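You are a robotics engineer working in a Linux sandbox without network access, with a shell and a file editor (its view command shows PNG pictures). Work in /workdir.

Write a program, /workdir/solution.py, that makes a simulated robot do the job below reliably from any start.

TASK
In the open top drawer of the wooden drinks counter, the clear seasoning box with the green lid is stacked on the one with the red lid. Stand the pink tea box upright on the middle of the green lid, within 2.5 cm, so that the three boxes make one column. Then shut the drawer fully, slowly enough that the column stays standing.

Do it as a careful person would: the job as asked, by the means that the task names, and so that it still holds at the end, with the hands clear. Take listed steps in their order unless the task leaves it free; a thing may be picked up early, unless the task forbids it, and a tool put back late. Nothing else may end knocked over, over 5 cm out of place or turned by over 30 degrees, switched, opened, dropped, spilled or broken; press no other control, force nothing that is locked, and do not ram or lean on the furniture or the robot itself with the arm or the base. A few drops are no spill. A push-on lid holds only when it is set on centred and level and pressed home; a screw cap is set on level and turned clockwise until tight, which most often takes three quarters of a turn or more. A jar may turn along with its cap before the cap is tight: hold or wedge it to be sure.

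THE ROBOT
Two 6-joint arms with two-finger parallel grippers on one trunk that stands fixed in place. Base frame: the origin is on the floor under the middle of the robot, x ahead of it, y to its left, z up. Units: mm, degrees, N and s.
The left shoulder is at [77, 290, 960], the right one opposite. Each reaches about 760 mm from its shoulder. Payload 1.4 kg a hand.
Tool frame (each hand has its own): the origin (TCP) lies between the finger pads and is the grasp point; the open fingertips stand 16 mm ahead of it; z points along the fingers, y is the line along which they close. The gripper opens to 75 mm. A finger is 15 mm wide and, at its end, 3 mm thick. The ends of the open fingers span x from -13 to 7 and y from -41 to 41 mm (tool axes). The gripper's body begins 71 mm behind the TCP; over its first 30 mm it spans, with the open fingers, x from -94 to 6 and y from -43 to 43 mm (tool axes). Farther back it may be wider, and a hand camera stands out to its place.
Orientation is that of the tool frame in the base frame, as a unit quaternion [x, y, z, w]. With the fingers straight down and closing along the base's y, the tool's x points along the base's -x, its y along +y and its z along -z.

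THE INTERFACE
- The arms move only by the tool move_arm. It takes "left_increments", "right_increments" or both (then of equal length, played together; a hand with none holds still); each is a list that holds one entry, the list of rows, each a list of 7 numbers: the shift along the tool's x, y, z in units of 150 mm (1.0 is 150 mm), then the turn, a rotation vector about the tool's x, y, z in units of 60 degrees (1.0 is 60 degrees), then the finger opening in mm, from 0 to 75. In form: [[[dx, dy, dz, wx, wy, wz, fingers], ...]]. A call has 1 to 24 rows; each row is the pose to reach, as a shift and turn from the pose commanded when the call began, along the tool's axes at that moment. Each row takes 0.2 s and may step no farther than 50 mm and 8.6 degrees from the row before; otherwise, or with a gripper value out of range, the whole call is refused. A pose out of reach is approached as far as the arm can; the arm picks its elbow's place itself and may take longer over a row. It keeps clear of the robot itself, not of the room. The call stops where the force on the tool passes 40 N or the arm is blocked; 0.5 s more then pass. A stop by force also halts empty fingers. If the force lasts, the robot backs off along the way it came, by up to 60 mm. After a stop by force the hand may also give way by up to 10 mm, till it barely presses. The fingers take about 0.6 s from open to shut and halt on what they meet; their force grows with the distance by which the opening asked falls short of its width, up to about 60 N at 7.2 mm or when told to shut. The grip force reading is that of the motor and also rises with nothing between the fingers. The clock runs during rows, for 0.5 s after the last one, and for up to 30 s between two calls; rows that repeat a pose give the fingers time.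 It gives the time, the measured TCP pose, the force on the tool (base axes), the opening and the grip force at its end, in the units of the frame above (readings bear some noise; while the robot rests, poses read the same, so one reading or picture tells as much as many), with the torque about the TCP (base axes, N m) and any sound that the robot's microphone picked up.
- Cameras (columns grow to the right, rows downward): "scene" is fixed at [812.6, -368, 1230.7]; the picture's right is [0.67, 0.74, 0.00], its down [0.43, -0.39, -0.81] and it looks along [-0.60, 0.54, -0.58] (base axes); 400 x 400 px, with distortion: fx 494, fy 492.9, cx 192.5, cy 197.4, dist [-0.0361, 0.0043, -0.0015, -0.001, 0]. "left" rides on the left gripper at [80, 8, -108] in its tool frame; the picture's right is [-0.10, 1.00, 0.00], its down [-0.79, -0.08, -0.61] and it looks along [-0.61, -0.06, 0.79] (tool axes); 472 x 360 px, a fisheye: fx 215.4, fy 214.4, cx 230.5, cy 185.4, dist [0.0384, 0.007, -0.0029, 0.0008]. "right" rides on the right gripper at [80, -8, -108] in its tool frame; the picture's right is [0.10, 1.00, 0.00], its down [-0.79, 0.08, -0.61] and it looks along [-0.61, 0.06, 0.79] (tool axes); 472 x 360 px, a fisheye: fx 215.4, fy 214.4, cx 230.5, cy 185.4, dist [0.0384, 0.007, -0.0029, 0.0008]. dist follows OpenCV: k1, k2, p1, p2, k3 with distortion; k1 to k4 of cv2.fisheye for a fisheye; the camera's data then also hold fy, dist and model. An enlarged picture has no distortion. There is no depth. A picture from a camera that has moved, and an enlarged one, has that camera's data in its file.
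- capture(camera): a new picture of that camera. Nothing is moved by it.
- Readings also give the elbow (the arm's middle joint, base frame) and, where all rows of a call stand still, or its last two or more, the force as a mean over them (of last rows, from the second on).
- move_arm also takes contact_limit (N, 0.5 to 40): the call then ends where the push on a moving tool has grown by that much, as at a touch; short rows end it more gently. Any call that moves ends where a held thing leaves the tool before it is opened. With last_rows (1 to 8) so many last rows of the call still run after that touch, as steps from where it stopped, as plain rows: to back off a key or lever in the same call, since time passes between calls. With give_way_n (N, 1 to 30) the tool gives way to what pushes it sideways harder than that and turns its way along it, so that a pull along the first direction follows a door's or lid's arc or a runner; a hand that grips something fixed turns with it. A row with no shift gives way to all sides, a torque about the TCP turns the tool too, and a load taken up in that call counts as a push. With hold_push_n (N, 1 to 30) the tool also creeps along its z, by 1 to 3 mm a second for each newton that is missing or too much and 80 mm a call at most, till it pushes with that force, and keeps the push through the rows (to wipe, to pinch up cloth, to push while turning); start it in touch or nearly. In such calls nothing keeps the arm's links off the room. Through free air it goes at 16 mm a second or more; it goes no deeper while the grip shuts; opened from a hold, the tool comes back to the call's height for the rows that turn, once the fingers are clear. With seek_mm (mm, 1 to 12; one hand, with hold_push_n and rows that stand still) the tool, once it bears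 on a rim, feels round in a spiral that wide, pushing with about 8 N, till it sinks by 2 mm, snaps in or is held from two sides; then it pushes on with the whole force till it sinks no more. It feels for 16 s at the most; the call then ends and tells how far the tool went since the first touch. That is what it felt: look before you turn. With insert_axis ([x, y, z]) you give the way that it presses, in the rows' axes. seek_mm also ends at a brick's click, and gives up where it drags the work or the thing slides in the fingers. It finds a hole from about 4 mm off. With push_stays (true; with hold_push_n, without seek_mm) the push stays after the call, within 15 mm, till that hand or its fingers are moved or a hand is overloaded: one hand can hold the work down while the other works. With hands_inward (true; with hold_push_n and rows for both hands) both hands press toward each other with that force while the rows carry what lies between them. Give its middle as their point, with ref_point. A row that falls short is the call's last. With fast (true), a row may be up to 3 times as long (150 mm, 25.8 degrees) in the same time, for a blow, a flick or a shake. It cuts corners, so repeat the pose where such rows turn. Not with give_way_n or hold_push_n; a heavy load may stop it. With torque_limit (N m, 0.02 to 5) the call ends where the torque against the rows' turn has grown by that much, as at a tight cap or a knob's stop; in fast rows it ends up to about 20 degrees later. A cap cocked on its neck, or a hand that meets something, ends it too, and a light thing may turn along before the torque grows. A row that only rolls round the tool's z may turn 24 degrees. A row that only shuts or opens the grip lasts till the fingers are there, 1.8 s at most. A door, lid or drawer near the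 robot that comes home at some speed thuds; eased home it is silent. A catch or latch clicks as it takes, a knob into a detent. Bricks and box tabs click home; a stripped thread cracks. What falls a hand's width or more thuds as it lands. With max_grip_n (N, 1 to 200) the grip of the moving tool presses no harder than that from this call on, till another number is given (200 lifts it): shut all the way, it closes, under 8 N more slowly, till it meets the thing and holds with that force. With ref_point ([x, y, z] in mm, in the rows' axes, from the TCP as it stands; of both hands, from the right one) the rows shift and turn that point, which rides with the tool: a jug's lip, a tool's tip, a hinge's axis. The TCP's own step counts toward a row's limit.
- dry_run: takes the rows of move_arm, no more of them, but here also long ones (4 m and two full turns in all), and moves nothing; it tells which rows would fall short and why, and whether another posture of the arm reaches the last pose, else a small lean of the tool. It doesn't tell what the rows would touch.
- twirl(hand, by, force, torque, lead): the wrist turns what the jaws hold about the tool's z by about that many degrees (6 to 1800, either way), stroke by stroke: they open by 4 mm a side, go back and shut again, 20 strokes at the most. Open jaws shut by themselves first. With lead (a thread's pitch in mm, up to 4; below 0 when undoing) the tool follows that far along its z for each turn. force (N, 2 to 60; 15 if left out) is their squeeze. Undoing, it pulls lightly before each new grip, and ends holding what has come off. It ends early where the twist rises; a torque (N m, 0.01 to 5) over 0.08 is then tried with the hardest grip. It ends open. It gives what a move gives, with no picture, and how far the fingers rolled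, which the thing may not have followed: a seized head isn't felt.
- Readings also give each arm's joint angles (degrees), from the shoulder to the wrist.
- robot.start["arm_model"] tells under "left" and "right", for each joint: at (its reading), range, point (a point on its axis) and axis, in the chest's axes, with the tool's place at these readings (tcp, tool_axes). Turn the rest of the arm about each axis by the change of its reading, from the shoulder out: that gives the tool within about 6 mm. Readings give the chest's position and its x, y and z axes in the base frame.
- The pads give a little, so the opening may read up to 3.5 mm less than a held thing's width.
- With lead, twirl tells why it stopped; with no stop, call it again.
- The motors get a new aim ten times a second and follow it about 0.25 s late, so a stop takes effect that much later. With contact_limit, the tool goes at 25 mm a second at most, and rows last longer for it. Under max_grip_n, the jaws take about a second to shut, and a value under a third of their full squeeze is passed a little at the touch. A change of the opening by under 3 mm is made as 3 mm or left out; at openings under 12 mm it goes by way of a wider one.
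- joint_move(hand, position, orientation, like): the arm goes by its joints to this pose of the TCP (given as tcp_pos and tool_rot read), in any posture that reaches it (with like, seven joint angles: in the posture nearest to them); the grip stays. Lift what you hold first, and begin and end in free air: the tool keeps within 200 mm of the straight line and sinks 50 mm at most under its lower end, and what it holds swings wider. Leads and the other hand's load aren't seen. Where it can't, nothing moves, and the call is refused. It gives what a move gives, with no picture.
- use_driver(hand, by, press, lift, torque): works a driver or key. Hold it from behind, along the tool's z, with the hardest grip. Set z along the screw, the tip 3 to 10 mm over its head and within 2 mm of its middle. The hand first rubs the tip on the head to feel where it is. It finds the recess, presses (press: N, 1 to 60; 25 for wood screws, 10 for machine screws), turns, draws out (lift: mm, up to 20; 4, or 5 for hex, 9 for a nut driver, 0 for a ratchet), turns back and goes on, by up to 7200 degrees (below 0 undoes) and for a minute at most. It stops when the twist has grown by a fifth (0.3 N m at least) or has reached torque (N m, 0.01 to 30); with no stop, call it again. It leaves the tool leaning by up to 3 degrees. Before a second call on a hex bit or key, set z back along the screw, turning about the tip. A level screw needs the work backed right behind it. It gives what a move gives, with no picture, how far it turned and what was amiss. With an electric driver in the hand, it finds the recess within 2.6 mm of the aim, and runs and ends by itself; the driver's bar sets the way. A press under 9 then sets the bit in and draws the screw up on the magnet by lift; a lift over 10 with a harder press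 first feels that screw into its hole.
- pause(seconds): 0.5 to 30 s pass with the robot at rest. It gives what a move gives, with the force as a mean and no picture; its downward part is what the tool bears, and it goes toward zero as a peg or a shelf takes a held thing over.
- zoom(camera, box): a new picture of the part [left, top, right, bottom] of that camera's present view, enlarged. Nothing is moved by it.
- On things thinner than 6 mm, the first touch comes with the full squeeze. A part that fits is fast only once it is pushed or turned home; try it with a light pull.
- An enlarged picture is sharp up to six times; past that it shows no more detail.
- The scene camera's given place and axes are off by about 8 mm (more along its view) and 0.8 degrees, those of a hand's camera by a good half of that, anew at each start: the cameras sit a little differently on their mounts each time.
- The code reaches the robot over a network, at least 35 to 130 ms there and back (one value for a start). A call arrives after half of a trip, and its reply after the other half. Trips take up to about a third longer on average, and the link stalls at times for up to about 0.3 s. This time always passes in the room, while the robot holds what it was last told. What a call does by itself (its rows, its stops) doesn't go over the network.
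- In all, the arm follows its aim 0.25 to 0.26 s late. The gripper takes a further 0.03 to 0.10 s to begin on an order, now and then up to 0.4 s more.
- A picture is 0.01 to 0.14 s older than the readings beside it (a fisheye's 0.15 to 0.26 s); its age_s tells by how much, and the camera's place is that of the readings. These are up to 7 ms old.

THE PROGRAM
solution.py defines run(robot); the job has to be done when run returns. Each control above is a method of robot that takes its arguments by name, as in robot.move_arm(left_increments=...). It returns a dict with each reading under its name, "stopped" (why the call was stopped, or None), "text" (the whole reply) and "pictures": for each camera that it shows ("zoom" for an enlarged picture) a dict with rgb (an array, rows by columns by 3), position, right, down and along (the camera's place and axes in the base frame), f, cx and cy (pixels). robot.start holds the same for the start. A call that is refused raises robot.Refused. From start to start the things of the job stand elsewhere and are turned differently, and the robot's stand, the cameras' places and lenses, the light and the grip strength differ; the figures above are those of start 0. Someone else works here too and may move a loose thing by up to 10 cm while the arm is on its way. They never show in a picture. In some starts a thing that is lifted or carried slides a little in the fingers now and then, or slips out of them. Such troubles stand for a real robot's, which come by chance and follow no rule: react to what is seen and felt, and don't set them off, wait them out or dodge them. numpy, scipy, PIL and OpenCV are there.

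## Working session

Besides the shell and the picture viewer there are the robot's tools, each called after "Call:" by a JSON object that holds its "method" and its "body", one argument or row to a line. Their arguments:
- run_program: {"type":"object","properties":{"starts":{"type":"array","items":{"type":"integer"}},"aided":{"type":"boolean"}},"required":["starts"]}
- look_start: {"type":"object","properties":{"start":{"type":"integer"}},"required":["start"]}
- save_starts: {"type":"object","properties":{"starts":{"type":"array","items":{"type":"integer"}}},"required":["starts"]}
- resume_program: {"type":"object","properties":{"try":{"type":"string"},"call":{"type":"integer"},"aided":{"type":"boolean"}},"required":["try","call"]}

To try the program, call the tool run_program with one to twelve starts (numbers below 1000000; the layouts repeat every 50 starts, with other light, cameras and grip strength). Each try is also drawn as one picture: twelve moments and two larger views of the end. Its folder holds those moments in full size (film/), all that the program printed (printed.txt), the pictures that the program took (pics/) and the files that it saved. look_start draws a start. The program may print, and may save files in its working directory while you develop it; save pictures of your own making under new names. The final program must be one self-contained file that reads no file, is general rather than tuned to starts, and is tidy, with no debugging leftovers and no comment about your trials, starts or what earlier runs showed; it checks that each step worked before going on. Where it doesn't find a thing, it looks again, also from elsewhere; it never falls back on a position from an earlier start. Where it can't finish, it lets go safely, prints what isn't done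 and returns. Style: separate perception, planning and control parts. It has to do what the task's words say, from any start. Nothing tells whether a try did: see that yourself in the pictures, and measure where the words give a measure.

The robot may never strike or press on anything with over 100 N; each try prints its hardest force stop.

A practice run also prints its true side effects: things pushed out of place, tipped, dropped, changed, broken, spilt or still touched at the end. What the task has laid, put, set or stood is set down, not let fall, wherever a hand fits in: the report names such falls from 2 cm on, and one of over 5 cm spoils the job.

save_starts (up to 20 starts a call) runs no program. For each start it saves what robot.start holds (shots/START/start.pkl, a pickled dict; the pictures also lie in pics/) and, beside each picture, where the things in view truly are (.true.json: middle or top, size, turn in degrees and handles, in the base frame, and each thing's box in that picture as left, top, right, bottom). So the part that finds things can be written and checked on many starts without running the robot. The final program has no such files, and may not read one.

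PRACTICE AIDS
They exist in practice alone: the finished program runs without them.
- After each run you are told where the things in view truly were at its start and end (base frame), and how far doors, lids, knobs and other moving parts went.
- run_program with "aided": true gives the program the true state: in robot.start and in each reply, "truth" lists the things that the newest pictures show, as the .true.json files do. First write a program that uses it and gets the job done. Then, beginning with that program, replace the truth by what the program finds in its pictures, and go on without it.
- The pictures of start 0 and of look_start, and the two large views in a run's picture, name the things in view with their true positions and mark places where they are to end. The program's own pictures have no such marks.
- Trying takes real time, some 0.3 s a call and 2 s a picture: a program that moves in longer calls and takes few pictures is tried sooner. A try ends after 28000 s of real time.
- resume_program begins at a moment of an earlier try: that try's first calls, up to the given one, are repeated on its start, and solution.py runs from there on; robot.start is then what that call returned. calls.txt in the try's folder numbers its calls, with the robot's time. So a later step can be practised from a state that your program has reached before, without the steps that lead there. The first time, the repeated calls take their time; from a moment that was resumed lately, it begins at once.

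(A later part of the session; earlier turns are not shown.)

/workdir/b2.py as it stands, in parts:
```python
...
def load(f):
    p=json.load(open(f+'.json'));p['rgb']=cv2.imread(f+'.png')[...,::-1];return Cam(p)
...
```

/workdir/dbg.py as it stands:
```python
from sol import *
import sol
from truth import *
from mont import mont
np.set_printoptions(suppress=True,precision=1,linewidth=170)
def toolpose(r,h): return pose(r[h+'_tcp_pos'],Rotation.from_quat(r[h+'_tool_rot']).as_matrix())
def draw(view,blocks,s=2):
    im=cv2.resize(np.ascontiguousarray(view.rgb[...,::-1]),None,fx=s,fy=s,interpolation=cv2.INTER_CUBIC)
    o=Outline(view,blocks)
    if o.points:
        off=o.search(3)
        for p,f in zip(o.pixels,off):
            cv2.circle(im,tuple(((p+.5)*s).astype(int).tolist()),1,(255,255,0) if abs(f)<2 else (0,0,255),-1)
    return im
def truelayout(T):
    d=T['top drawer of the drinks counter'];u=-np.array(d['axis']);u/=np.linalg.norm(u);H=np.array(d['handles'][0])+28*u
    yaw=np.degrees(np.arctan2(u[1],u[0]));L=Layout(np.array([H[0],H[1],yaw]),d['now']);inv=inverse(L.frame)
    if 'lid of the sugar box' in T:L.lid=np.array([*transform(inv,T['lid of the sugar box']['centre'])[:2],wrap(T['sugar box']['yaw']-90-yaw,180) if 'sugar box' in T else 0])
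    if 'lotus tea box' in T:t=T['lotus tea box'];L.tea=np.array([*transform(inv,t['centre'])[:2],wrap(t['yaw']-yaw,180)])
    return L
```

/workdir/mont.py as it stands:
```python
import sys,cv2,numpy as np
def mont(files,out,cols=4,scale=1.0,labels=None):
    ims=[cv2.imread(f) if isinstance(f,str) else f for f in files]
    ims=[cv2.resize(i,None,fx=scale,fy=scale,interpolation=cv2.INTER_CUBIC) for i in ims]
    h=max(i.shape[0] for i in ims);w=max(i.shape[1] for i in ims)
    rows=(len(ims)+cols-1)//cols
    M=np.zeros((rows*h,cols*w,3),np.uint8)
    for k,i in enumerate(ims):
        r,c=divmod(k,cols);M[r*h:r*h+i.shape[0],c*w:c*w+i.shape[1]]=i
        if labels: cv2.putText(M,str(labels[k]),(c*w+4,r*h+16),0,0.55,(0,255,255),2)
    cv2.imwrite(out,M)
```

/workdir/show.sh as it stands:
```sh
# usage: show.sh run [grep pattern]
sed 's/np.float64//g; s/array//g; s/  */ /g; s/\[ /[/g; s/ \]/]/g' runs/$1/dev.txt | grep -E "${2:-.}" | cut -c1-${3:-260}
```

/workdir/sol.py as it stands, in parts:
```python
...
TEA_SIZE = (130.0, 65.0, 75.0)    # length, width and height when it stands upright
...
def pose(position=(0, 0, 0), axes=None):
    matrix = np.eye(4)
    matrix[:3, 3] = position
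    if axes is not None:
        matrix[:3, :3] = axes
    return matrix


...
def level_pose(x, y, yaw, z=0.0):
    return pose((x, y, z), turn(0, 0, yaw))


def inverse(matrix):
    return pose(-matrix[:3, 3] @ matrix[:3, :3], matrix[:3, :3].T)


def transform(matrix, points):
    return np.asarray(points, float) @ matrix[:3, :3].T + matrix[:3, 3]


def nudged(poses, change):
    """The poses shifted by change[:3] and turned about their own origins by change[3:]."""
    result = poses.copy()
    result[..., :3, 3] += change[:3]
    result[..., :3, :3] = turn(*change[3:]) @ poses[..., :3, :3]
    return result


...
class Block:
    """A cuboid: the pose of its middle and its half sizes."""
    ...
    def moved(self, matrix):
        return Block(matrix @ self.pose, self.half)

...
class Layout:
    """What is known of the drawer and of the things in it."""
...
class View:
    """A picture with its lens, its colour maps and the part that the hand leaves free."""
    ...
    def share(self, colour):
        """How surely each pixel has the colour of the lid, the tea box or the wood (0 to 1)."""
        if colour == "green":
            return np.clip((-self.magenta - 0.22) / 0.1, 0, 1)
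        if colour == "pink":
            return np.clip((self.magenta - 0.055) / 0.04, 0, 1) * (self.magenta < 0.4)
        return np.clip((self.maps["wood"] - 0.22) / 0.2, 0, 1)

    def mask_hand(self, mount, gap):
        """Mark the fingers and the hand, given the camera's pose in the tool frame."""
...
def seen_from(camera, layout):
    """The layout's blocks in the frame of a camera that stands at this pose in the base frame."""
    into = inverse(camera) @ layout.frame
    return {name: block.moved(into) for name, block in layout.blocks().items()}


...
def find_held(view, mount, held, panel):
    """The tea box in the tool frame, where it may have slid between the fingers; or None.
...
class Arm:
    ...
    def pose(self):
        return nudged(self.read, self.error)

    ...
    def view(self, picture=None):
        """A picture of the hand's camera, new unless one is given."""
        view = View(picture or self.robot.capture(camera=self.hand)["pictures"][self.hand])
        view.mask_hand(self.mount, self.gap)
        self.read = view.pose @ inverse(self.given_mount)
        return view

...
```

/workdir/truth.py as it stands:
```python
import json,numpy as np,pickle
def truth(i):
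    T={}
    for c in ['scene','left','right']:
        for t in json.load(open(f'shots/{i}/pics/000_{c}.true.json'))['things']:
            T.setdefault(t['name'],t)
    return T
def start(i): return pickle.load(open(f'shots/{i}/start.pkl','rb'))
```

```bash
cd /workdir; sh show.sh 027_start7 . 400 | sed -n '/WEAK/,$p' | head -70
```

```text
WEAK 32
 #22 t63.6 left rows 9 d [-51.1 42.9 119.] at [420.9, 169.3, 779.8] F [-0.2, -1.3, 1.9] gap 74.9 0.1 
LOOK #23 ok d8 err [-4.3 -10.3 1.3 -0.9 -3.5 1.4] at [170.9 63.1 780.9] lid [130.7 -74.9 0.] op298 tea [175.4 90.8 1.6] 574.0 TRUE (([177.7, 90.5, 611.]), 2, 0) le1.00/295 ri0.49/174 wo1.00/125 li1.00/293 te0.92/332 
 #24 t65.9 left rows 6 d [-8.1 15.2 49.] at [419.2, 192.2, 733.6] F [0.6, -0.5, 1.0] gap 74.9 0.1 
LOOK #25 ok d5 err [-4.3 -10.7 2.2 -0.7 -3.8 1.3] at [185.4 80.4 735.6] lid [130.7 -74.8 -0.] op298 tea [175.5 90.5 1.8] 574.0 TRUE (([177.7, 90.5, 611.]), 2, 0) le1.00/205 ri0.48/65 wo1.00/101 li1.00/180 te0.85/416 
 #26 t67.6 left rows 5 d [-12.7 9.7 37.5] at [425.2, 215.5, 699.6] F [-0.5, 0.4, 0.9] gap 74.9 0.1 
LOOK #27 ok d5 err [-3. -9.7 3.5 -0.7 -3.8 0.8] at [208. 92.2 703.] lid [130.8 -74.9 -0.1] op298 tea [175.1 90.7 1.4] 574.0 TRUE (([177.7, 90.5, 611.]), 2, 0) wo1.00/56 li1.00/72 te1.00/372 
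 #28 t69.0 left rows 4 d [8. -6. 20.2] at [423.0, 214.0, 676.6] F [-3.0, 1.2, 1.8] gap 74.9 0.1 
LOOK #29 ok d4 err [-1.5 -7.6 4.7 -0.2 -3.3 0.9] at [208. 93.6 681.1] lid [130.8 -74.9 -0.1] op298 tea [174.9 90.9 1.3] 574.0 TRUE (([177.7, 90.5, 611.]), 2, 0) li1.00/31 te0.98/420 
 #30 t70.3 left rows 3 d [3.2 -2.4 7.4] at [428.1, 211.9, 670.0] F [-0.2, 0.0, 1.4] gap 74.9 0.1 
 #31 t71.3 left rows 2 d [3.6 2.9 0.9] at [426.5, 211.0, 668.8] F [-0.8, 0.7, 1.7] gap 74.9 0.0 
 #32 t72.2 left rows 2 d [1.5 2.4 0.2] at [423.3, 211.7, 667.7] F [0.6, 1.4, 1.3] gap 74.9 0.0 
 #33 t74.2 left rows 7 d [12.8 -3.3 47.6] at [418.5, 212.0, 617.7] F [-2.3, 0.6, 2.3] gap 74.9 0.0 
 #34 t76.7 left rows 6 d [0. 0. 0.] at [421.2, 212.0, 617.6] F [1.1, -0.4, 2.2] gap 64.0 14.2 {'max_grip_n': 16.0} 
 #35 t78.3 left rows 5 d [-16.1 -3.6 -42.9] at [421.8, 212.1, 652.1] F [2.9, -0.8, -4.9] gap 63.7 13.4 
LOOK #36 FAIL d7 err [-1.5 -7.6 4.7 -0.2 -3.3 0.9] at [206.1 92.8 656.6] lid [130.8 -74.9 -0.1] op298 tea None 574.0 TRUE (([177.7, 91.9, 644.]), 2, 1) ('HELD', ([14.4, 0.6, 12.3]), 'box', ([196.1, 93.3, 640.6]), ([0.1, 2.7, 2.]))
 #37 t80.1 left rows 5 d [-9.4 1.8 -32.7] at [421.1, 212.7, 685.6] F [3.2, -1.0, -5.9] gap 63.7 13.4 
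 #38 t81.9 left rows 6 d [0. 0. 0.] at [419.8, 213.0, 685.6] F [2.2, 0.4, -4.0] gap 64.0 10.6 {'max_grip_n': 8} 
LOOK #39 FAIL d8 err [-1.5 -7.6 4.7 -0.2 -3.3 0.9] at [204.9 95. 690.4] lid [130.8 -74.9 -0.1] op298 tea None 574.0 TRUE (([177., 94., 676.]), 2, 5) wo0.85/24 li1.00/54 ('HELD', ([23.6, 1.2, 9.9]), 'box', ([185.4, 96. , 673.9]), ([0.6, -2.6, 1.9]))
 #40 t83.9 left rows 6 d [0. 0. 0.] at [419.5, 213.4, 685.3] F [2.9, -1.0, -4.6] gap 64.5 6.6 {'max_grip_n': 6} 
LOOK #41 FAIL d9 err [-1.5 -7.6 4.7 -0.2 -3.3 0.9] at [204.9 95.5 690.2] lid [130.8 -74.9 -0.1] op298 tea None 574.0 TRUE (([215.8, 96.2, 648.]), 13, 91) wo1.00/20 li1.00/53 ('HELD', ([23.6, 1.2, 9.9]), 'box', ([185.4, 96.5, 673.6]), ([0.6, -2.6, 2.]))
 #42 t85.9 left rows 6 d [0. 0. 0.] at [419.4, 213.4, 685.3] F [3.2, -1.0, -3.8] gap 64.5 7.0 {'max_grip_n': 4} 
LOOK #43 FAIL d9 err [-1.5 -7.6 4.7 -0.2 -3.3 0.9] at [204.9 95.5 690.2] lid [130.8 -74.9 -0.1] op298 tea None 574.0 TRUE (([215.8, 96.2, 648.]), 13, 91) wo1.00/20 li1.00/53 ('HELD', ([23.6, 1.2, 9.9]), 'box', ([185.4, 96.5, 673.6]), ([0.6, -2.6, 2.]))
 #44 t88.0 left rows 6 d [0. 0. 0.] at [419.4, 213.4, 685.4] F [1.8, 0.0, -5.1] gap 64.2 7.3 {'max_grip_n': 3} 
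LOOK #45 FAIL d9 err [-1.5 -7.6 4.7 -0.2 -3.3 0.9] at [204.8 95.5 690.3] lid [130.8 -74.9 -0.1] op298 tea None 574.0 TRUE (([215.8, 96.2, 648.]), 13, 91) wo1.00/20 li1.00/53 ('HELD', ([23.6, 1.2, 9.9]), 'box', ([185.3, 96.5, 673.7]), ([0.6, -2.6, 2.]))
 #46 t90.0 left rows 6 d [0. 0. 0.] at [417.3, 213.5, 685.7] F [1.2, 0.0, -4.2] gap 64.5 6.1 {'max_grip_n': 2} 
LOOK #47 FAIL d9 err [-1.5 -7.6 4.7 -0.2 -3.3 0.9] at [203.4 96.9 690.2] lid [130.8 -74.9 -0.1] op298 tea None 574.0 TRUE (([213.7, 98.3, 648.]), -29, 89) wo0.82/21 li1.00/50 ('HELD', ([23.6, 1.2, 9.9]), 'box', ([183.8, 98.1, 673.8]), ([1. , -2.4, 1.9]))
 #48 t92.1 left rows 6 d [0. 0. 0.] at [417.5, 213.6, 685.6] F [2.8, -0.2, -4.8] gap 64.0 11.7 {'max_grip_n': 16} 
LOOK #49 FAIL d9 err [-1.5 -7.6 4.7 -0.2 -3.3 0.9] at [203.5 96.9 690.2] lid [130.8 -74.9 -0.1] op298 tea None 574.0 TRUE (([214.4, 97.6, 648.]), -22, 89) wo0.82/21 li1.00/50 ('HELD', ([23.6, 1.2, 9.9]), 'box', ([183.9, 98. , 673.7]), ([0.9, -2.4, 1.9]))
 #50 t95.0 left rows 9 d [25.2 2.9 -120.8] at [379.6, 172.7, 793.1] F [1.4, -0.2, -4.8] gap 64.0 12.5 
LOOK #51 ok d14 err [-4.4 -9.7 1.5 -1. -3.5 1.9] at [144.6 95.4 794.8] lid [130.8 -74.9 0.] op298 tea None 574.0 TRUE (([155. , 93.3, 754.]), -2, 86) le1.00/364 ri0.49/218 wo1.00/145 li1.00/247 ('HELD', ([23.6, 1.2, 9.9]), 'box', ([124.5, 99.3, 779.5]), ([-0.3, 1. , -7.]))
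 #52 t98.9 left rows 11 d [-31.5 -166.3 3.2] at [496.0, 63.0, 797.9] F [5.7, -0.9, 0.7] gap 63.7 14.7 
LOOK #53 ok d9 err [-6.4 -10.4 0.1 -1.2 -3.4 1.7] at [147.3 -63.5 797.8] lid [130.8 -74.9 0.] op298 tea None 574.0 TRUE (([160. , -62.9, 757.]), -76, 88) le1.00/104 ri0.89/315 wo1.00/131 ('HELD', ([23.6, 1.2, 9.9]), 'box', ([128. , -58.1, 781.8]), ([3.4, -1.4, -8.5]))
 #54 t101.2 left rows 5 d [1.5 -0.8 14.6] at [496.0, 63.5, 784.9] F [-5.4, 2.1, -1.2] gap 63.7 14.2 
 #55 t102.7 left rows 5 d [-3. -15.9 7.3] at [499.5, 62.2, 774.3] F [-4.3, 3.9, -0.7] gap 63.7 14.4 
 #56 t104.1 left rows 4 d [-0.4 -12.5 7.5] at [500.5, 62.7, 767.7] F [-4.8, 3.3, 1.0] gap 63.7 14.1 
 #57 t105.5 left rows 4 d [0.9 -12. 7.8] at [501.6, 63.0, 756.5] F [-4.8, 4.2, 1.6] gap 63.7 13.5 
 #58 t106.8 left rows 4 d [2.2 -11.2 8.] at [501.9, 63.0, 751.5] F [-1.8, 3.7, 5.5] gap 63.7 14.1 
 #59 t108.2 left rows 4 d [2.5 -10.6 8.3] at [502.3, 62.5, 750.9] F [-11.3, 9.5, 8.0] gap 63.4 13.7 
 #60 t110.3 left rows 6 d [0. 0. 0.] at [505.8, 59.1, 748.3] F [-7.6, 7.4, 6.4] gap 74.9 1.9 {'max_grip_n': 16.0} 
 #61 t112.9 left rows 10 d [3.3 52.4 -82.4] at [492.0, 46.9, 808.4] F [7.5, -5.1, -1.2] gap 74.6 0.0 
 #62 t115.3 left rows 7 d [4. 99.8 -66.5] at [422.5, 107.3, 883.1] F [4.5, -1.7, -0.3] gap 74.6 0.0 
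LOOK #63 ok d12 err [-4.2 -10.3 -0.9 -0.8 -3.4 1.3] at [128.1 18.3 882.5] lid [131.1 -74.9 0.] op298 tea None 714.5 TRUE (([167.8, -60.8, 710.]), 20, 90) pa0.93/255 le1.00/359 ri0.63/354 wo0.59/271 li0.08/229 
 #64 t118.3 left rows 5 d [2.7 75. 4.3] at [367.0, 160.3, 885.2] F [3.2, -2.2, 1.0] gap 74.6 0.1 
LOOK #65 FAIL d6 err [-4.2 -10.3 -0.9 -0.8 -3.4 1.3] at [126.3 94.9 884.6] lid [131.1 -74.9 0.] op298 tea None 714.5 TRUE (([167.8, -60.8, 710.]), 20, 90) pa0.90/246 le0.97/299 ri0.49/290 wo0.62/268 li0.55/189 
 #66 t121.7 left rows 7 d [-30.5 -120.6 -0.8] at [472.4, 95.3, 887.4] F [-4.4, 1.7, -0.1] gap 74.6 0.1 
LOOK #67 FAIL d11 err [-4.2 -10.3 -0.9 -0.8 -3.4 1.3] at [155. -25.5 886.6] lid [131.1 -74.9 0.] op298 tea None 714.5 TRUE (([167.8, -60.8, 710.]), 20, 90) le1.00/275 ri0.88/364 wo0.58/309 li0.56/218 
 #68 t125.1 left rows 6 d [91.4 42.9 -13.2] at [376.1, 64.2, 883.9] F [7.8, -4.7, -0.2] gap 74.6 0.1 
LOOK #69 ok d15 err [-3.6 -10.5 -0.7 -0.6 -3.6 1.4] at [65.2 19.9 883.2] lid [129.5 -125.5 -8.2] op300 tea [193. -75.4 -95.9] 574.0 (75.0, 65.0, 130.0) TRUE (([167.8, -60.8, 710.]), 20, 90) pa0.98/720 le1.00/245 ri0.61/244 wo1.00/119 li0.77/163 te0.60/112 
Not done: standing the tea box on the green lid, shutting the drawer (the tea box has fallen over).
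 #70 t130.1 left rows 12 d [-75.8 287.9 -105.2] at [237.9, 320.6, 1000.1] F [0.5, -1.2, -0.9] gap 74.6 0.0 
```

View /workdir/runs/027_start7/film.png

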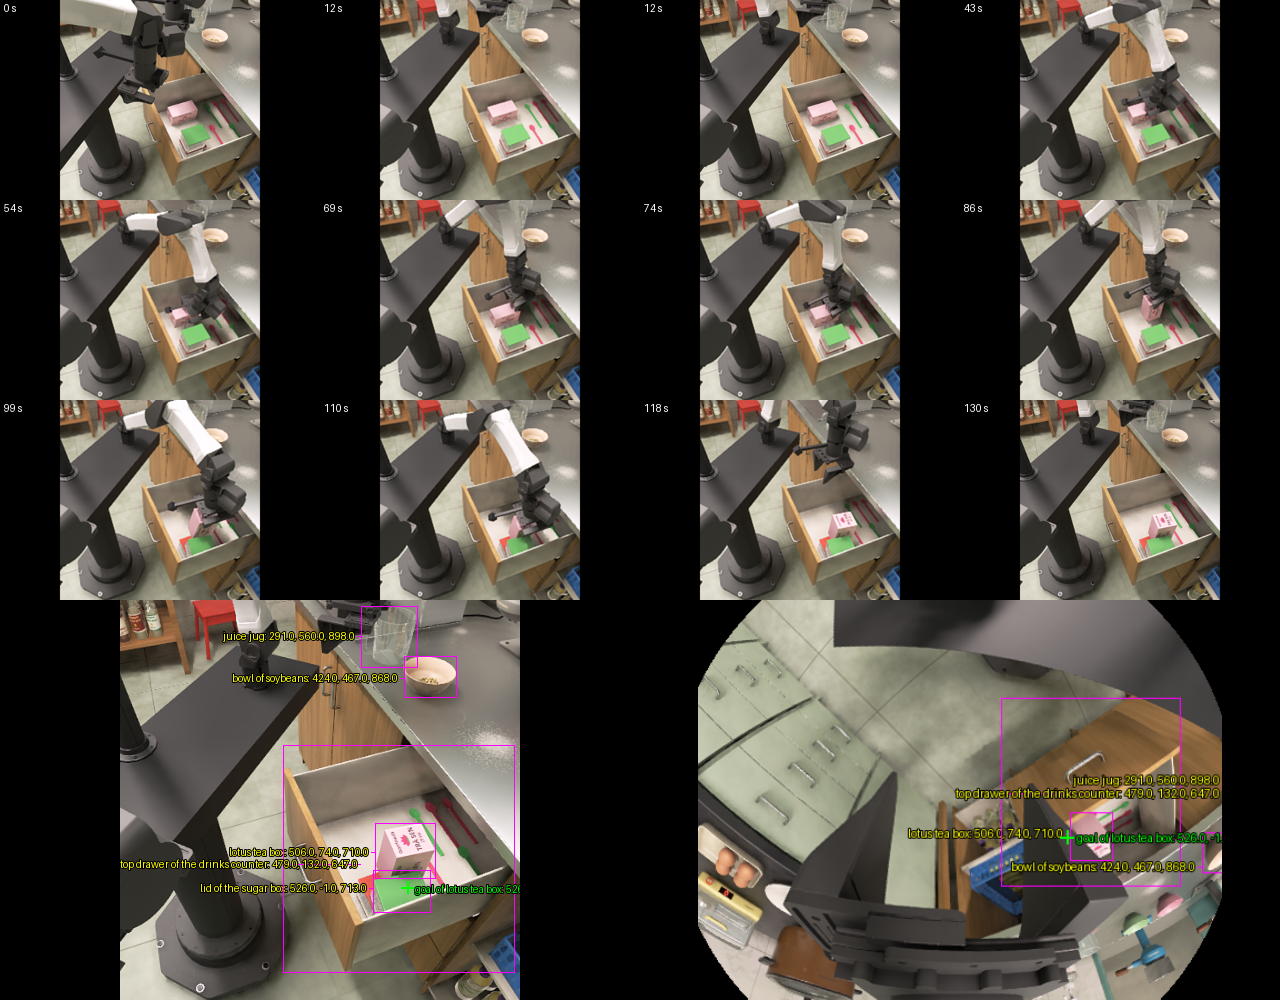

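```bash
cd /workdir; sh show.sh 027_start0 "WEAK|HELD|Try|PLAN" 400 | sed 's/lid.*TRUE/TRUE/' | head -30; python - <<'E'
from mont import mont
import cv2,numpy as np
fs=['runs/027_start7/o_%03d.png'%i for i in (36,39,41,51)]+['runs/026_start8/o_%03d.png'%i for i in (71,73)]
ims=[cv2.resize(cv2.imread(f),None,fx=.65,fy=.65,interpolation=cv2.INTER_AREA) for f in fs]
cv2.imwrite('m.png',np.vstack([np.hstack(ims[:3]),np.hstack(ims[3:])]))
E
```

```text
PLAN right m1.1 z [5.3 2.9 -8.] x [-8.5 1.8 -5.] p [-2.5 -19.6 40.9] shift [-20. -34.6 0.] 5.3s
PLAN right m1.0 z [5.3 2.9 -8.] x [-8.5 1.8 -5.] p [-2.5 -19.6 40.9] shift [-20. -34.6 0.] 5.3s
PLAN right m1.4 z [4.7 2. -8.6] x [-8.5 3.7 -3.8] p [2.2 -18.3 41.1] shift [-16.3 -12.2 0.] 5.7s
PLAN right m0.9 z [3.6 0. -9.3] x [-9.3 0. -3.6] p [0. 0. 11.5] shift None 0.9s
WEAK -24
LOOK #54 FAIL d7 err [-12. 4.3 -0.1 0. -1.5 -0.9] at [155.5 79.6 653.3] TRUE (([181.2, 84.1, 640.]), 6, 0) li0.81/110 ('HELD', ([-19.5, 0.5, 26.3]), 'box', ([182.8, 83.1, 635.7]), ([0. , -0.7, 5.9]))
LOOK #57 ok d8 err [-13.3 3.8 -1.2 -0.2 -1.4 -0.8] at [154.4 80.9 682.3] TRUE (([181.2, 84.1, 671.]), 6, 0) wo1.00/83 li0.97/155 ('HELD', ([-19.6, 0.4, 24.7]), 'box', ([181.3, 84.3, 666.1]), ([-0.2, -0.6, 6.]))
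LOOK #59 ok d3 err [-13.8 3.6 -1.2 -0.2 -1.4 -0.7] at [153.9 81.1 682.3] TRUE (([181.2, 84.1, 671.]), 6, 0) wo1.00/83 li0.97/155 ('HELD', ([-19.7, 0.3, 23.8]), 'box', ([180.5, 84.4, 667.]), ([-0.4, 0.6, 6.]))
LOOK #61 ok d3 err [-14.2 3.5 -1.2 -0.3 -1.4 -0.6] at [153.6 81.2 682.5] TRUE (([181.2, 84.1, 671.]), 6, 0) wo1.00/84 li0.97/155 ('HELD', ([-19.6, 0.1, 24.2]), 'box', ([180.3, 84.4, 666.8]), ([-0.2, -0.6, 5.9]))
LOOK #63 ok d3 err [-14.2 3.6 -1.2 -0.3 -1.4 -0.6] at [153.6 81.3 682.6] TRUE (([181.2, 84.1, 671.]), 6, 0) wo1.00/84 li0.97/155 ('HELD', ([-19.7, -0. , 23.8]), 'box', ([180.2, 84.3, 667.2]), ([-0.3, -0.5, 5.7]))
LOOK #65 ok d3 err [-14.4 3.5 -1.1 -0.3 -1.4 -0.6] at [153.5 81.4 682.7] TRUE (([181.2, 84.1, 671.]), 6, 0) wo1.00/83 li0.97/154 ('HELD', ([-19.7, -0.2, 23.3]), 'box', ([180. , 84.2, 667.8]), ([-0.3, -0.5, 5.5]))
LOOK #67 ok d3 err [-14.3 3.5 -1.1 -0.3 -1.4 -0.6] at [153.4 81.5 682.8] TRUE (([181.2, 84.1, 671.]), 6, 0) wo1.00/84 li0.97/154 ('HELD', ([-20. , -0.5, 23.3]), 'box', ([180.3, 84. , 668.1]), ([-0.4, -0.1, 5.2]))
LOOK #69 ok d4 err [-14.3 5.3 -0.9 -0. -1.5 -0.3] at [147.2 82.3 720.] TRUE (([174.1, 84.1, 708.]), 5, 0) wo1.00/120 li1.00/199 ('HELD', ([-20.1, -0.7, 22.7]), 'box', ([174. , 84.3, 705.9]), ([0. , -0.1, 3.7]))
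LOOK #71 ok d7 err [-12.2 8.4 -0.6 -0.1 -1.4 -0.4] at [105.7 83.2 795.9] TRUE (([128.9, 84.1, 784.]), 1, 1) pa1.00/333 le0.96/298 ri0.58/158 wo1.00/134 li1.00/253 ('HELD', ([-20.2, -0.2, 22.5]), 'box', ([132.2, 84. , 781.6]), ([0.3, 1.3, 0.4]))
LOOK #73 ok d9 err [-12.2 7. 1.4 -0.7 -1.3 -0.4] at [101.1 -77.9 796.8] TRUE (([124.6, -78.5, 784.]), 0, 0) pa0.99/342 le0.99/216 ri0.98/347 wo1.00/163 ('HELD', ([-20.7, -0.4, 23.2]), 'box', ([128.4, -78. , 782.]), ([-0.7, 1.1, -0.3]))
PLAN plan_push ('right', [(([9.4, 0. , -3.4]), ([-15. , -90. , 750.5])), (([9.7, -2.6, -0.]), ([285.4, -85.9, 745.]))])
```

View /workdir/m.png

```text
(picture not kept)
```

```bash
cd /workdir; cat src/b_perception.py; cat q3.py
```

```text
# ======================================================================================
# Perception
# ======================================================================================

# The colour by which each body stands out, and the least step in it that counts as an edge.
COLOUR_OF = {"panel": "wood", "lid": "green", "tea": "pink", "left wall": "light",
             "right wall": "light", "worktop": "not wood", "fingers": "dark"}
LEAST_STEP = {"wood": 0.07, "not wood": 0.07, "green": 0.06, "pink": 0.018, "light": 0.05, "dark": 0.07}


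class View:
    """A picture with its lens, its colour maps and the part that the hand leaves free."""

    def __init__(self, picture):
        left, _, right = np.linalg.svd(np.array([picture["right"], picture["down"], picture["along"]]).T)
        self.pose = pose(picture["position"], left @ right)
        self.focal = np.array([picture["f"], picture.get("fy", picture["f"])])
        self.middle = np.array([picture["cx"], picture["cy"]])
        self.fisheye = picture.get("model") == "fisheye"
        self.dist = np.array(picture.get("dist", np.zeros(5)), float)
        self.rgb = picture["rgb"]
        red, green, blue = cv2.GaussianBlur(self.rgb.astype(np.float32), (0, 0), 0.8).transpose(2, 0, 1)
        bright = (red + green + blue) / 3 + 12
        self.free = np.zeros(bright.shape, np.uint8)
        self.free[2:-2, 2:-2] = 1
        if self.fisheye:
            rows, columns = np.indices(bright.shape)
            self.free[np.hypot(columns - self.middle[0], rows - self.middle[1]) > 1.05 * self.focal[0]] = 0
        magenta, warm = ((red + blue) / 2 - green) / bright, (red - blue) / bright
        washed_out = 1.5 * np.clip((red - 235) / 15, 0, 1) * np.maximum(magenta, 0)         # by overexposure
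        magenta -= np.median(magenta[self.free > 0])
        warm -= np.percentile(warm[self.free > 0], 35)
        self.magenta = magenta + washed_out
        wood = np.clip(warm, 0, 0.9) * np.clip((0.2 - np.abs(magenta + 0.03)) / 0.08, 0, 1)
        self.maps = {"pink": np.clip(magenta, -0.02, 0.22), "green": np.clip(-magenta, 0.03, 0.8),
                     "wood": wood, "not wood": -wood, "light": np.log(bright), "dark": -np.log(bright)}

    def pixels(self, points):
        """Pixels of points given in the camera's frame."""
        k = self.dist
        if self.fisheye:
            radius = np.hypot(points[..., 0], points[..., 1]) + 1e-9
            angle = np.arctan2(radius, points[..., 2])
            square = angle * angle
            bent = angle * (1 + square * (k[0] + square * (k[1] + square * (k[2] + square * k[3]))))
            flat = points[..., :2] * (bent / radius)[..., None]
        else:
            flat = points[..., :2] / np.maximum(points[..., 2:], 1e-3)
            square = np.minimum((flat * flat).sum(-1, keepdims=True), 2.0)
            flat = flat * (1 + square * (k[0] + square * k[1]) + 2 * (flat @ k[[3, 2]])[..., None]) + square * k[[3, 2]]
        return flat * self.focal + self.middle

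    def rays(self, pixels):
        """Directions in the camera's frame of these pixels."""
        flat = (np.asarray(pixels, float) - self.middle) / self.focal
        guess = flat.copy()
        for _ in range(5):
            radius = np.linalg.norm(guess, axis=-1, keepdims=True) + 1e-9
            rays = np.concatenate([guess, radius / np.tan(radius) if self.fisheye else radius ** 0], -1)
            guess += flat - (self.pixels(rays) - self.middle) / self.focal
        return rays

    @staticmethod
    def sample(image, pixels):
        places = np.clip(pixels, -9, 2000).astype(np.float32).reshape(pixels.shape[0], -1, 2)
        return cv2.remap(image, places, None, cv2.INTER_LINEAR,
                         borderMode=cv2.BORDER_REPLICATE).reshape(pixels.shape[:-1])

    def shows(self, pixels):
        return self.sample(self.free, pixels) > 0

    def share(self, colour):
        """How surely each pixel has the colour of the lid, the tea box or the wood (0 to 1)."""
        if colour == "green":
            return np.clip((-self.magenta - 0.22) / 0.1, 0, 1)
        if colour == "pink":
            return np.clip((self.magenta - 0.055) / 0.04, 0, 1) * (self.magenta < 0.4)
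        return np.clip((self.maps["wood"] - 0.22) / 0.2, 0, 1)

    def mask_hand(self, mount, gap):
        """Mark the fingers and the hand, given the camera's pose in the tool frame."""
        shift = (0, (gap - OPEN) / 2, 0)
        finger = np.vstack([FINGER_INNER[::-1], [(2, 39, TIP + 1)], FINGER_OUTER, [(6, 62, -75), (-60, 30, -75)]])
        finger = finger + shift
        body = [(6, -60, -60), (6, 60, -60), (6, 60, -72), (6, 35, -140), (6, -35, -140), (6, -60, -72)]
        for polygon in (finger, finger * (1, -1, 1), np.array(body, float)):
            self.mask(transform(inverse(mount), polygon))

    def mask(self, polygon):
        """Mark what a polygon, given in the camera's frame, hides."""
        dense = np.linspace(polygon, np.roll(polygon, -1, 0), 6, axis=1).reshape(-1, 3)
        covered = cv2.fillPoly(np.zeros_like(self.free), [self.pixels(dense).round().astype(np.int32)], 1)
        reach = 2 * int(self.focal[0] / 50) + 1
        self.free[cv2.dilate(covered, np.ones((reach, reach), np.uint8)) > 0] = 0

    def mask_block(self, block):
        for face in ((0, 1, 3, 2), (4, 5, 7, 6), (0, 1, 5, 4), (2, 3, 7, 6), (0, 2, 6, 4), (1, 3, 7, 5)):
            self.mask(block.corners()[list(face)])


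def block_edges(name, block):
    """Edges of a block to look for: (start, end, a point on their inner side), in its own frame."""
    eye, half = inverse(block.pose)[:3, 3], block.half
    if name.endswith("wall"):
        if eye[2] < half[2] + 25:
            return []
        return [(half * (-1, side, 1), half * (0.3, side, 1), half * (0, 0, 1)) for side in (-1, 1)]
    if name == "worktop":
        return [(half * (-1, -1, -1), half * (-1, 1, -1), half * (-1, 0, 1))]
    edges = []
    for along in range(3):
        first, second = (along + 1) % 3, (along + 2) % 3
        for a, b in itertools.product((-1, 1), repeat=2):
            if (a * eye[first] > half[first]) != (b * eye[second] > half[second]):
                ends = np.zeros((2, 3))
                ends[:, first], ends[:, second], ends[:, along] = a, b, (-1, 1)
                edges.append((*(ends * half), np.zeros(3)))
    if name == "panel" and eye[0] > half[0] and eye[2] > half[2]:
        rim = np.array([half[0], INNER_HALF, half[2] - PANEL_TOP + WALL_TOP])
        edges.append((rim * (1, -1, 1), rim, half * (0, 0, 1)))
    return edges


def finger_edges():
    edges = []
    for side in ((1, 1, 1), (1, -1, 1)):
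        for line, inward in ((FINGER_OUTER, (0, -5, 0)), (FINGER_INNER, (0, 5, 0))):
            line = np.array(line, float)
            edges += [(a * side, b * side, (a + inward) * side) for a, b in zip(line, line[1:])]
        edges.append((np.array((6, 38.3, TIP)) * side, np.array((6, 40.3, TIP)) * side, np.array((6, 39, 0)) * side))
    return edges


class Outline:
    """Points along the visible edges of blocks that are given in the camera's frame."""

    def __init__(self, view, blocks):
        self.view = view
        self.points, pixels, normals, weights, names = {}, [], [], [], []
        for name, block in blocks.items():
            if name not in COLOUR_OF:
                continue
            edges = finger_edges() if name == "fingers" else block_edges(name, block)
            if not edges:
                continue
            local, step, inner = self._along(edges, 2.0 if name == "fingers" else 4.0)
            points = transform(block.pose, local)
            at = view.pixels(points)
            tangent = view.pixels(transform(block.pose, local + step)) - at
            spacing = np.linalg.norm(tangent, axis=1) + 1e-9
            normal = tangent[:, ::-1] * (1, -1) / spacing[:, None]
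            inward = view.pixels(transform(block.pose, local + 0.02 * inner)) - at
            normal *= -np.sign((inward * normal).sum(1))[:, None]
            seen = (points[:, 2] > 5) & view.shows(at) & (spacing > 0.5)
            for other, obstacle in blocks.items():
                if other not in (name, "fingers"):
                    seen &= obstacle.entry(points) > 1 - 4 / np.linalg.norm(points, axis=1)
            if seen.any():
                self.points[name] = local[seen]
                pixels.append(at[seen])
                normals.append(normal[seen])
                weights.append(np.minimum(spacing[seen] / 8, 1))
                names += [name] * seen.sum()
        self.names = np.array(names)
        if names:
            self.pixels, self.normals, self.weights = np.vstack(pixels), np.vstack(normals), np.hstack(weights)

    @staticmethod
    def _along(edges, spacing):
        points, steps, inner = [], [], []
        for start, end, inside in edges:
            count = max(1, int(np.linalg.norm(end - start) / spacing))
            step = (end - start) / count
            points.append(start + step * (np.arange(count) + 0.5)[:, None])
            steps.append(np.tile(step, (count, 1)))
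            inner.append(inside - points[-1])
        return np.vstack(points), np.vstack(steps), np.vstack(inner)

    def placed(self, blocks):
        return np.vstack([transform(blocks[name].pose, local) for name, local in self.points.items()])

    def contrast(self, inner, outer):
        """Fall of each point's colour from inner to outer pixels, in its least steps."""
        fall = np.zeros(inner.shape[:-1])
        for name in self.points:
            own, colour = self.names == name, COLOUR_OF[name]
            image = self.view.maps[colour]
            fall[own] = (View.sample(image, inner[own]) - View.sample(image, outer[own])) / LEAST_STEP[colour]
        return fall * (self.view.shows(inner) & self.view.shows(outer))

    def search(self, radius):
        """Offset along its normal of the picture's edge at each point; nan where there is none."""
        offsets = np.arange(-radius - 0.5, radius + 0.6, 0.5)
        normal = self.normals[:, None]
        line = self.pixels[:, None] + offsets[:, None] * normal
        aside = normal[..., ::-1] * (1.5, -1.5)
        fall = sum(self.contrast(line + k * aside - normal, line + k * aside + normal) for k in (-1, 0, 1)) / 3
        before, peak, after = fall[:, :-2], fall[:, 1:-1], fall[:, 2:]
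        merit = np.where((peak >= before) & (peak > after) & (peak > 1), peak, 0)
        best = np.argmax(merit * np.exp(-(offsets[1:-1] / radius) ** 2), axis=1)
        rows = np.arange(len(best))
        before, peak, after = before[rows, best], peak[rows, best], after[rows, best]
        fine = 0.25 * (before - after) / np.minimum(before - 2 * peak + after, -1e-9)
        return np.where(merit[rows, best] > 0, offsets[1:-1][best] + fine, np.nan)


@dataclass
class Fit:
    """Fitted values, and for each body the edge length (px) due to be seen and the part that was."""
    values: np.ndarray
    due: dict = field(default_factory=dict)
    found: dict = field(default_factory=dict)

    @property
    def total(self):
        return sum(self.found.values())

    def support(self, name):
        return self.found.get(name, 0.0) / max(self.due.get(name, 0.0), 1.0)

    def confirms(self, name, least=0.6):
        return self.found.get(name, 0.0) > 50 and self.support(name) > least

    def denies(self, name, least=0.6):
        return self.due.get(name, 0.0) > 80 and self.support(name) < least


def fit_edges(view, scene, spread, radii, start=None):
    """Values near zero (by spread) for which the blocks of scene(values) lie on the picture's edges."""
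    spread = np.array(spread, float)
    values = np.zeros(len(spread)) if start is None else np.array(start, float)
    loose = np.flatnonzero(spread)
    for radius in radii:
        blocks = scene(values)
        outline = Outline(view, blocks)
        if not outline.points:
            return Fit(values)
        offsets = outline.search(radius)
        hit = np.isfinite(offsets)
        slopes = np.zeros((len(offsets), len(loose)))
        for column, index in enumerate(loose):
            changed = values + 0.01 * (np.arange(len(values)) == index)
            moved = view.pixels(outline.placed(scene(changed))) - outline.pixels
            slopes[:, column] = (moved * outline.normals).sum(1) / 0.01
        slopes, prior, step = slopes[hit], spread[loose] ** -2, np.zeros(len(loose))
        for scale in np.geomspace(radius, max(0.7, radius / 4), 5):
            weights = outline.weights[hit] / (1 + ((offsets[hit] - slopes @ step) / scale) ** 2) ** 2
            step = np.linalg.solve(slopes.T @ (slopes * weights[:, None]) + np.diag(prior),
                                   slopes.T @ (weights * offsets[hit]) - prior * values[loose])
        values[loose] += step
    fit, outline = Fit(values), Outline(view, scene(values))
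    if outline.points:
        close = np.abs(outline.search(3)) < 2.0
        for name in outline.points:
            lengths = 8 * outline.weights * (outline.names == name)
            fit.due[name], fit.found[name] = lengths.sum(), lengths[close].sum()
    return fit


def find_mount(picture, tool):
    """Pose of a hand's camera in its tool frame, from the outline of the open fingers."""
    view = View(picture)
    given = inverse(tool) @ view.pose

    def scene(values):
        return {"fingers": Block(inverse(nudged(given, values)), np.zeros(3))}

    spread = (3, 3, 3, 0.4, 0.4, 0.4)
    fits = [fit_edges(view, scene, spread, (8, 6, 4, 3, 2), (0, y, z, 0, 0, 0))
            for y, z in ((0, 0), (-4, -3), (4, -3), (-4, 3), (4, 3))]
    best = max(fits, key=lambda fit: fit.support("fingers"))
    return nudged(given, best.values) if best.confirms("fingers") else None
import pickle,sys,numpy as np
from dbg import *
def states(run):
    L=pickle.load(open(f'runs/{run}/log.pkl','rb'));n=0;out={};last=None
    for k,kw,r in L:
        if k=='start':continue
        if k=='look': out[n]=(r,last,lastmove);continue
        n+=1;last=r
        if k=='move_arm':lastmove=r
    return out
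if __name__=='__main__':
  for run,n in(('014_start7',33),('014_start7',92),('014_start17',39)):
    S=states(run)
    if n not in S: print(S.keys());continue
    st,cap,mv=S[n]
    lay=Layout(**st['layout']);hand=st['hand'];held=Block(st['held'],np.array(TEA_SIZE)/2)
    here=inverse(lay.frame)@nudged(toolpose(mv,hand),st['error'])
    sp=Space(lay,hand,st['error'],st['gap'],held)
    tool=plan_place(lay,hand,st['error'],held,on_lid(lay,0))
    beside=shifted(tool,0,here[1,3]-lay.lid[1],CARRY)
    print(run,n,'here',here[:3,3],'beside',beside[:3,3],'ease',sp.ease(beside[None,None]),'room',sp.room(np.array([here,beside])),'margin',sp.margin(np.array([here,beside])))
    for g in(beside,shifted(tool,0,0,CARRY)):
        w=sp.route(here,g);print(' route',w and [p[:3,3] for p in w])
        P=line([here,g],12);print(' room',sp.room(P),'\n margin',sp.margin(P))
        print({k:round(sp.room(P,[k]).min(),1) for k in sp.blocks})
```

```bash
cd /workdir; cat > e4.py <<'E'
from q3 import *
import glob,os
cases=[]
for f in sorted(glob.glob('runs/0*/log.pkl')):
    run=f.split('/')[1]
    if run<'014':continue
    L=pickle.load(open(f,'rb'));n=0;tr=None;prev=None;items=[]
    for k,kw,r in L:
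        if k=='start':continue
        if k=='look':
            if prev is not None:prev['err_after']=r['error'];prev=None
            if r['held'] is not None and 'truth' in last:
                t=last['truth'];t=t['things'] if isinstance(t,dict) else t
                t=[x for x in t if x['name']=='lotus tea box']
                if t and r['hand'] in last['pictures']:
                    prev=dict(run=run,n=n,st=r,pic=last['pictures'][r['hand']],truth=t[0]);items.append(prev)
            continue
        n+=1;last=r
    d=[x for x in L[0][2]['truth'] if x['name'].startswith('top drawer')][0] if 'truth' in L[0][2] else None
    for it in items:
        if 'err_after' in it and d:
            u=-np.array(d['axis']);u/=np.linalg.norm(u);H=np.array(d['handles'][0])+27.4*u
            it['tf']=level_pose(H[0],H[1],np.degrees(np.arctan2(u[1],u[0])));cases.append(it)
pickle.dump(cases,open('held.pkl','wb'));print(len(cases))
E
python e4.py; cat > e5.py <<'E'
from dbg import *
import pickle,sys,time
from multiprocessing import Pool
C=pickle.load(open('held.pkl','rb'))
def f(i):
    c=C[i];st=c['st'];lay=Layout(**st['layout']);view=View(c['pic']);view.mask_hand(st['mount'],st['gap'])
    read=view.pose@inverse(st['given']);held=Block(st['held'],np.array(TEA_SIZE)/2)
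    panel=seen_from(nudged(read,st['error'])@st['mount'],lay)['panel'];t0=time.time()
    h=find_held(view,st['mount'],held,panel);dt=time.time()-t0
    here=inverse(lay.frame)@nudged(read,c['err_after']);true=transform(inverse(c['tf']),c['truth']['centre'])
    b=here@(h or held).pose
    e=(b[:3,3]-true)@here[:3,:3];tilt=np.degrees(np.arccos(np.clip(b[2,2],-1,1)))
    return c['run'],c['n'],h is None,e,tilt,c['truth']['tilt'],dt
with Pool(2) as P:R=P.map(f,range(len(C)))
pickle.dump(R,open(sys.argv[1],'wb'))
E_=np.array([np.linalg.norm(r[3][[0,2]]) for r in R]);T=np.array([abs(r[4]-r[5]) for r in R])
print(len(R),'none',sum(r[2] for r in R),'med %.1f p90 %.1f'%(np.median(E_),np.percentile(E_,90)),'>10:',(E_>10).sum(),'tilt>6',(T>6).sum(),'time %.2f'%np.mean([r[6] for r in R]))
for r,e,t in zip(R,E_,T):
    if r[2] or e>11 or t>7:print(r[0],r[1],'NONE' if r[2] else '',r[3],'%.0f vs %d'%(r[4],r[5]))
E
OMP_NUM_THREADS=1 python e5.py h_old.pkl
```

```text
263
263 none 17 med 2.8 p90 5.2 >10: 15 tilt>6 11 time 0.19
014_start7 90 NONE [ 1.6  0.5 -0.4] 0 vs 0
014_start7 92 NONE [-8.9  0.7  0.3] 1 vs 0
014_start7 113 NONE [ 3.3 -0.2  0.2] 1 vs 0
014_start7 115 NONE [-1.4  0.  -0. ] 2 vs 0
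015_start10 41 NONE [10.4 -1.3 20.7] 10 vs 18
015_start18 96 NONE [ -8.2   4.2 -11.4] 1 vs 0
015_start18 98 NONE [-21.7   5.9 -21. ] 6 vs 2
015_start18 100 NONE [-28.3   6.3 -24.5] 11 vs 2
015_start26 66  [11.5 -0.  -4.5] 1 vs 0
016_start4 44 NONE [-2.6 -0.2  3.3] 2 vs 3
018_start17 354 NONE [-2.6  5.2  6.4] 1 vs 1
026_start30 14  [-5. -1. -3.] 7 vs 0
026_start8 73  [12.2 -0.3 -8.2] 51 vs 76
027_start7 36  [-16.5   0.9   8.9] 3 vs 1
027_start7 41 NONE [ 21.3   1.5 -33.6] 3 vs 91
027_start7 43 NONE [ 21.3   1.5 -33.6] 3 vs 91
027_start7 45 NONE [ 21.4   1.5 -33.7] 3 vs 91
027_start7 47 NONE [ 20.9   1.1 -33.5] 3 vs 89
027_start7 49 NONE [ 21.5   1.8 -33.6] 3 vs 89
027_start7 51 NONE [ 24.    1.9 -32.3] 1 vs 86
027_start7 53 NONE [ 24.3   1.4 -32.7] 4 vs 88
```

```bash
cd /workdir; cat > e6.py <<'E'
from dbg import *
import pickle,sys
C={(c['run'],c['n']):c for c in pickle.load(open('held.pkl','rb'))}
ims=[]
for a in sys.argv[1:]:
    r,n=a.split(':');c=C[r,int(n)];st=c['st'];lay=Layout(**st['layout']);view=View(c['pic']);view.mask_hand(st['mount'],st['gap'])
    read=view.pose@inverse(st['given']);held=Block(st['held'],np.array(TEA_SIZE)/2)
    panel=seen_from(nudged(read,st['error'])@st['mount'],lay)['panel']
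    h=find_held(view,st['mount'],held,panel)
    im=draw(view,{'tea':(h or held).moved(inverse(st['mount']))},1)
    cv2.putText(im,a+(' NONE' if h is None else ''),(5,15),0,.5,(0,255,255))
    ims.append(np.vstack([im,cv2.cvtColor((view.share('pink')*(100+155*view.free)).astype(np.uint8),cv2.COLOR_GRAY2BGR)]))
while len(ims)%4:ims.append(0*ims[0])
cv2.imwrite('m.png',np.vstack([np.hstack(ims[i:i+4]) for i in range(0,len(ims),4)]))
E
python e6.py 014_start7:90 015_start10:41 015_start18:96 015_start18:100 016_start4:44 018_start17:354 027_start7:36 015_start26:66
```

```text
(no output)
```

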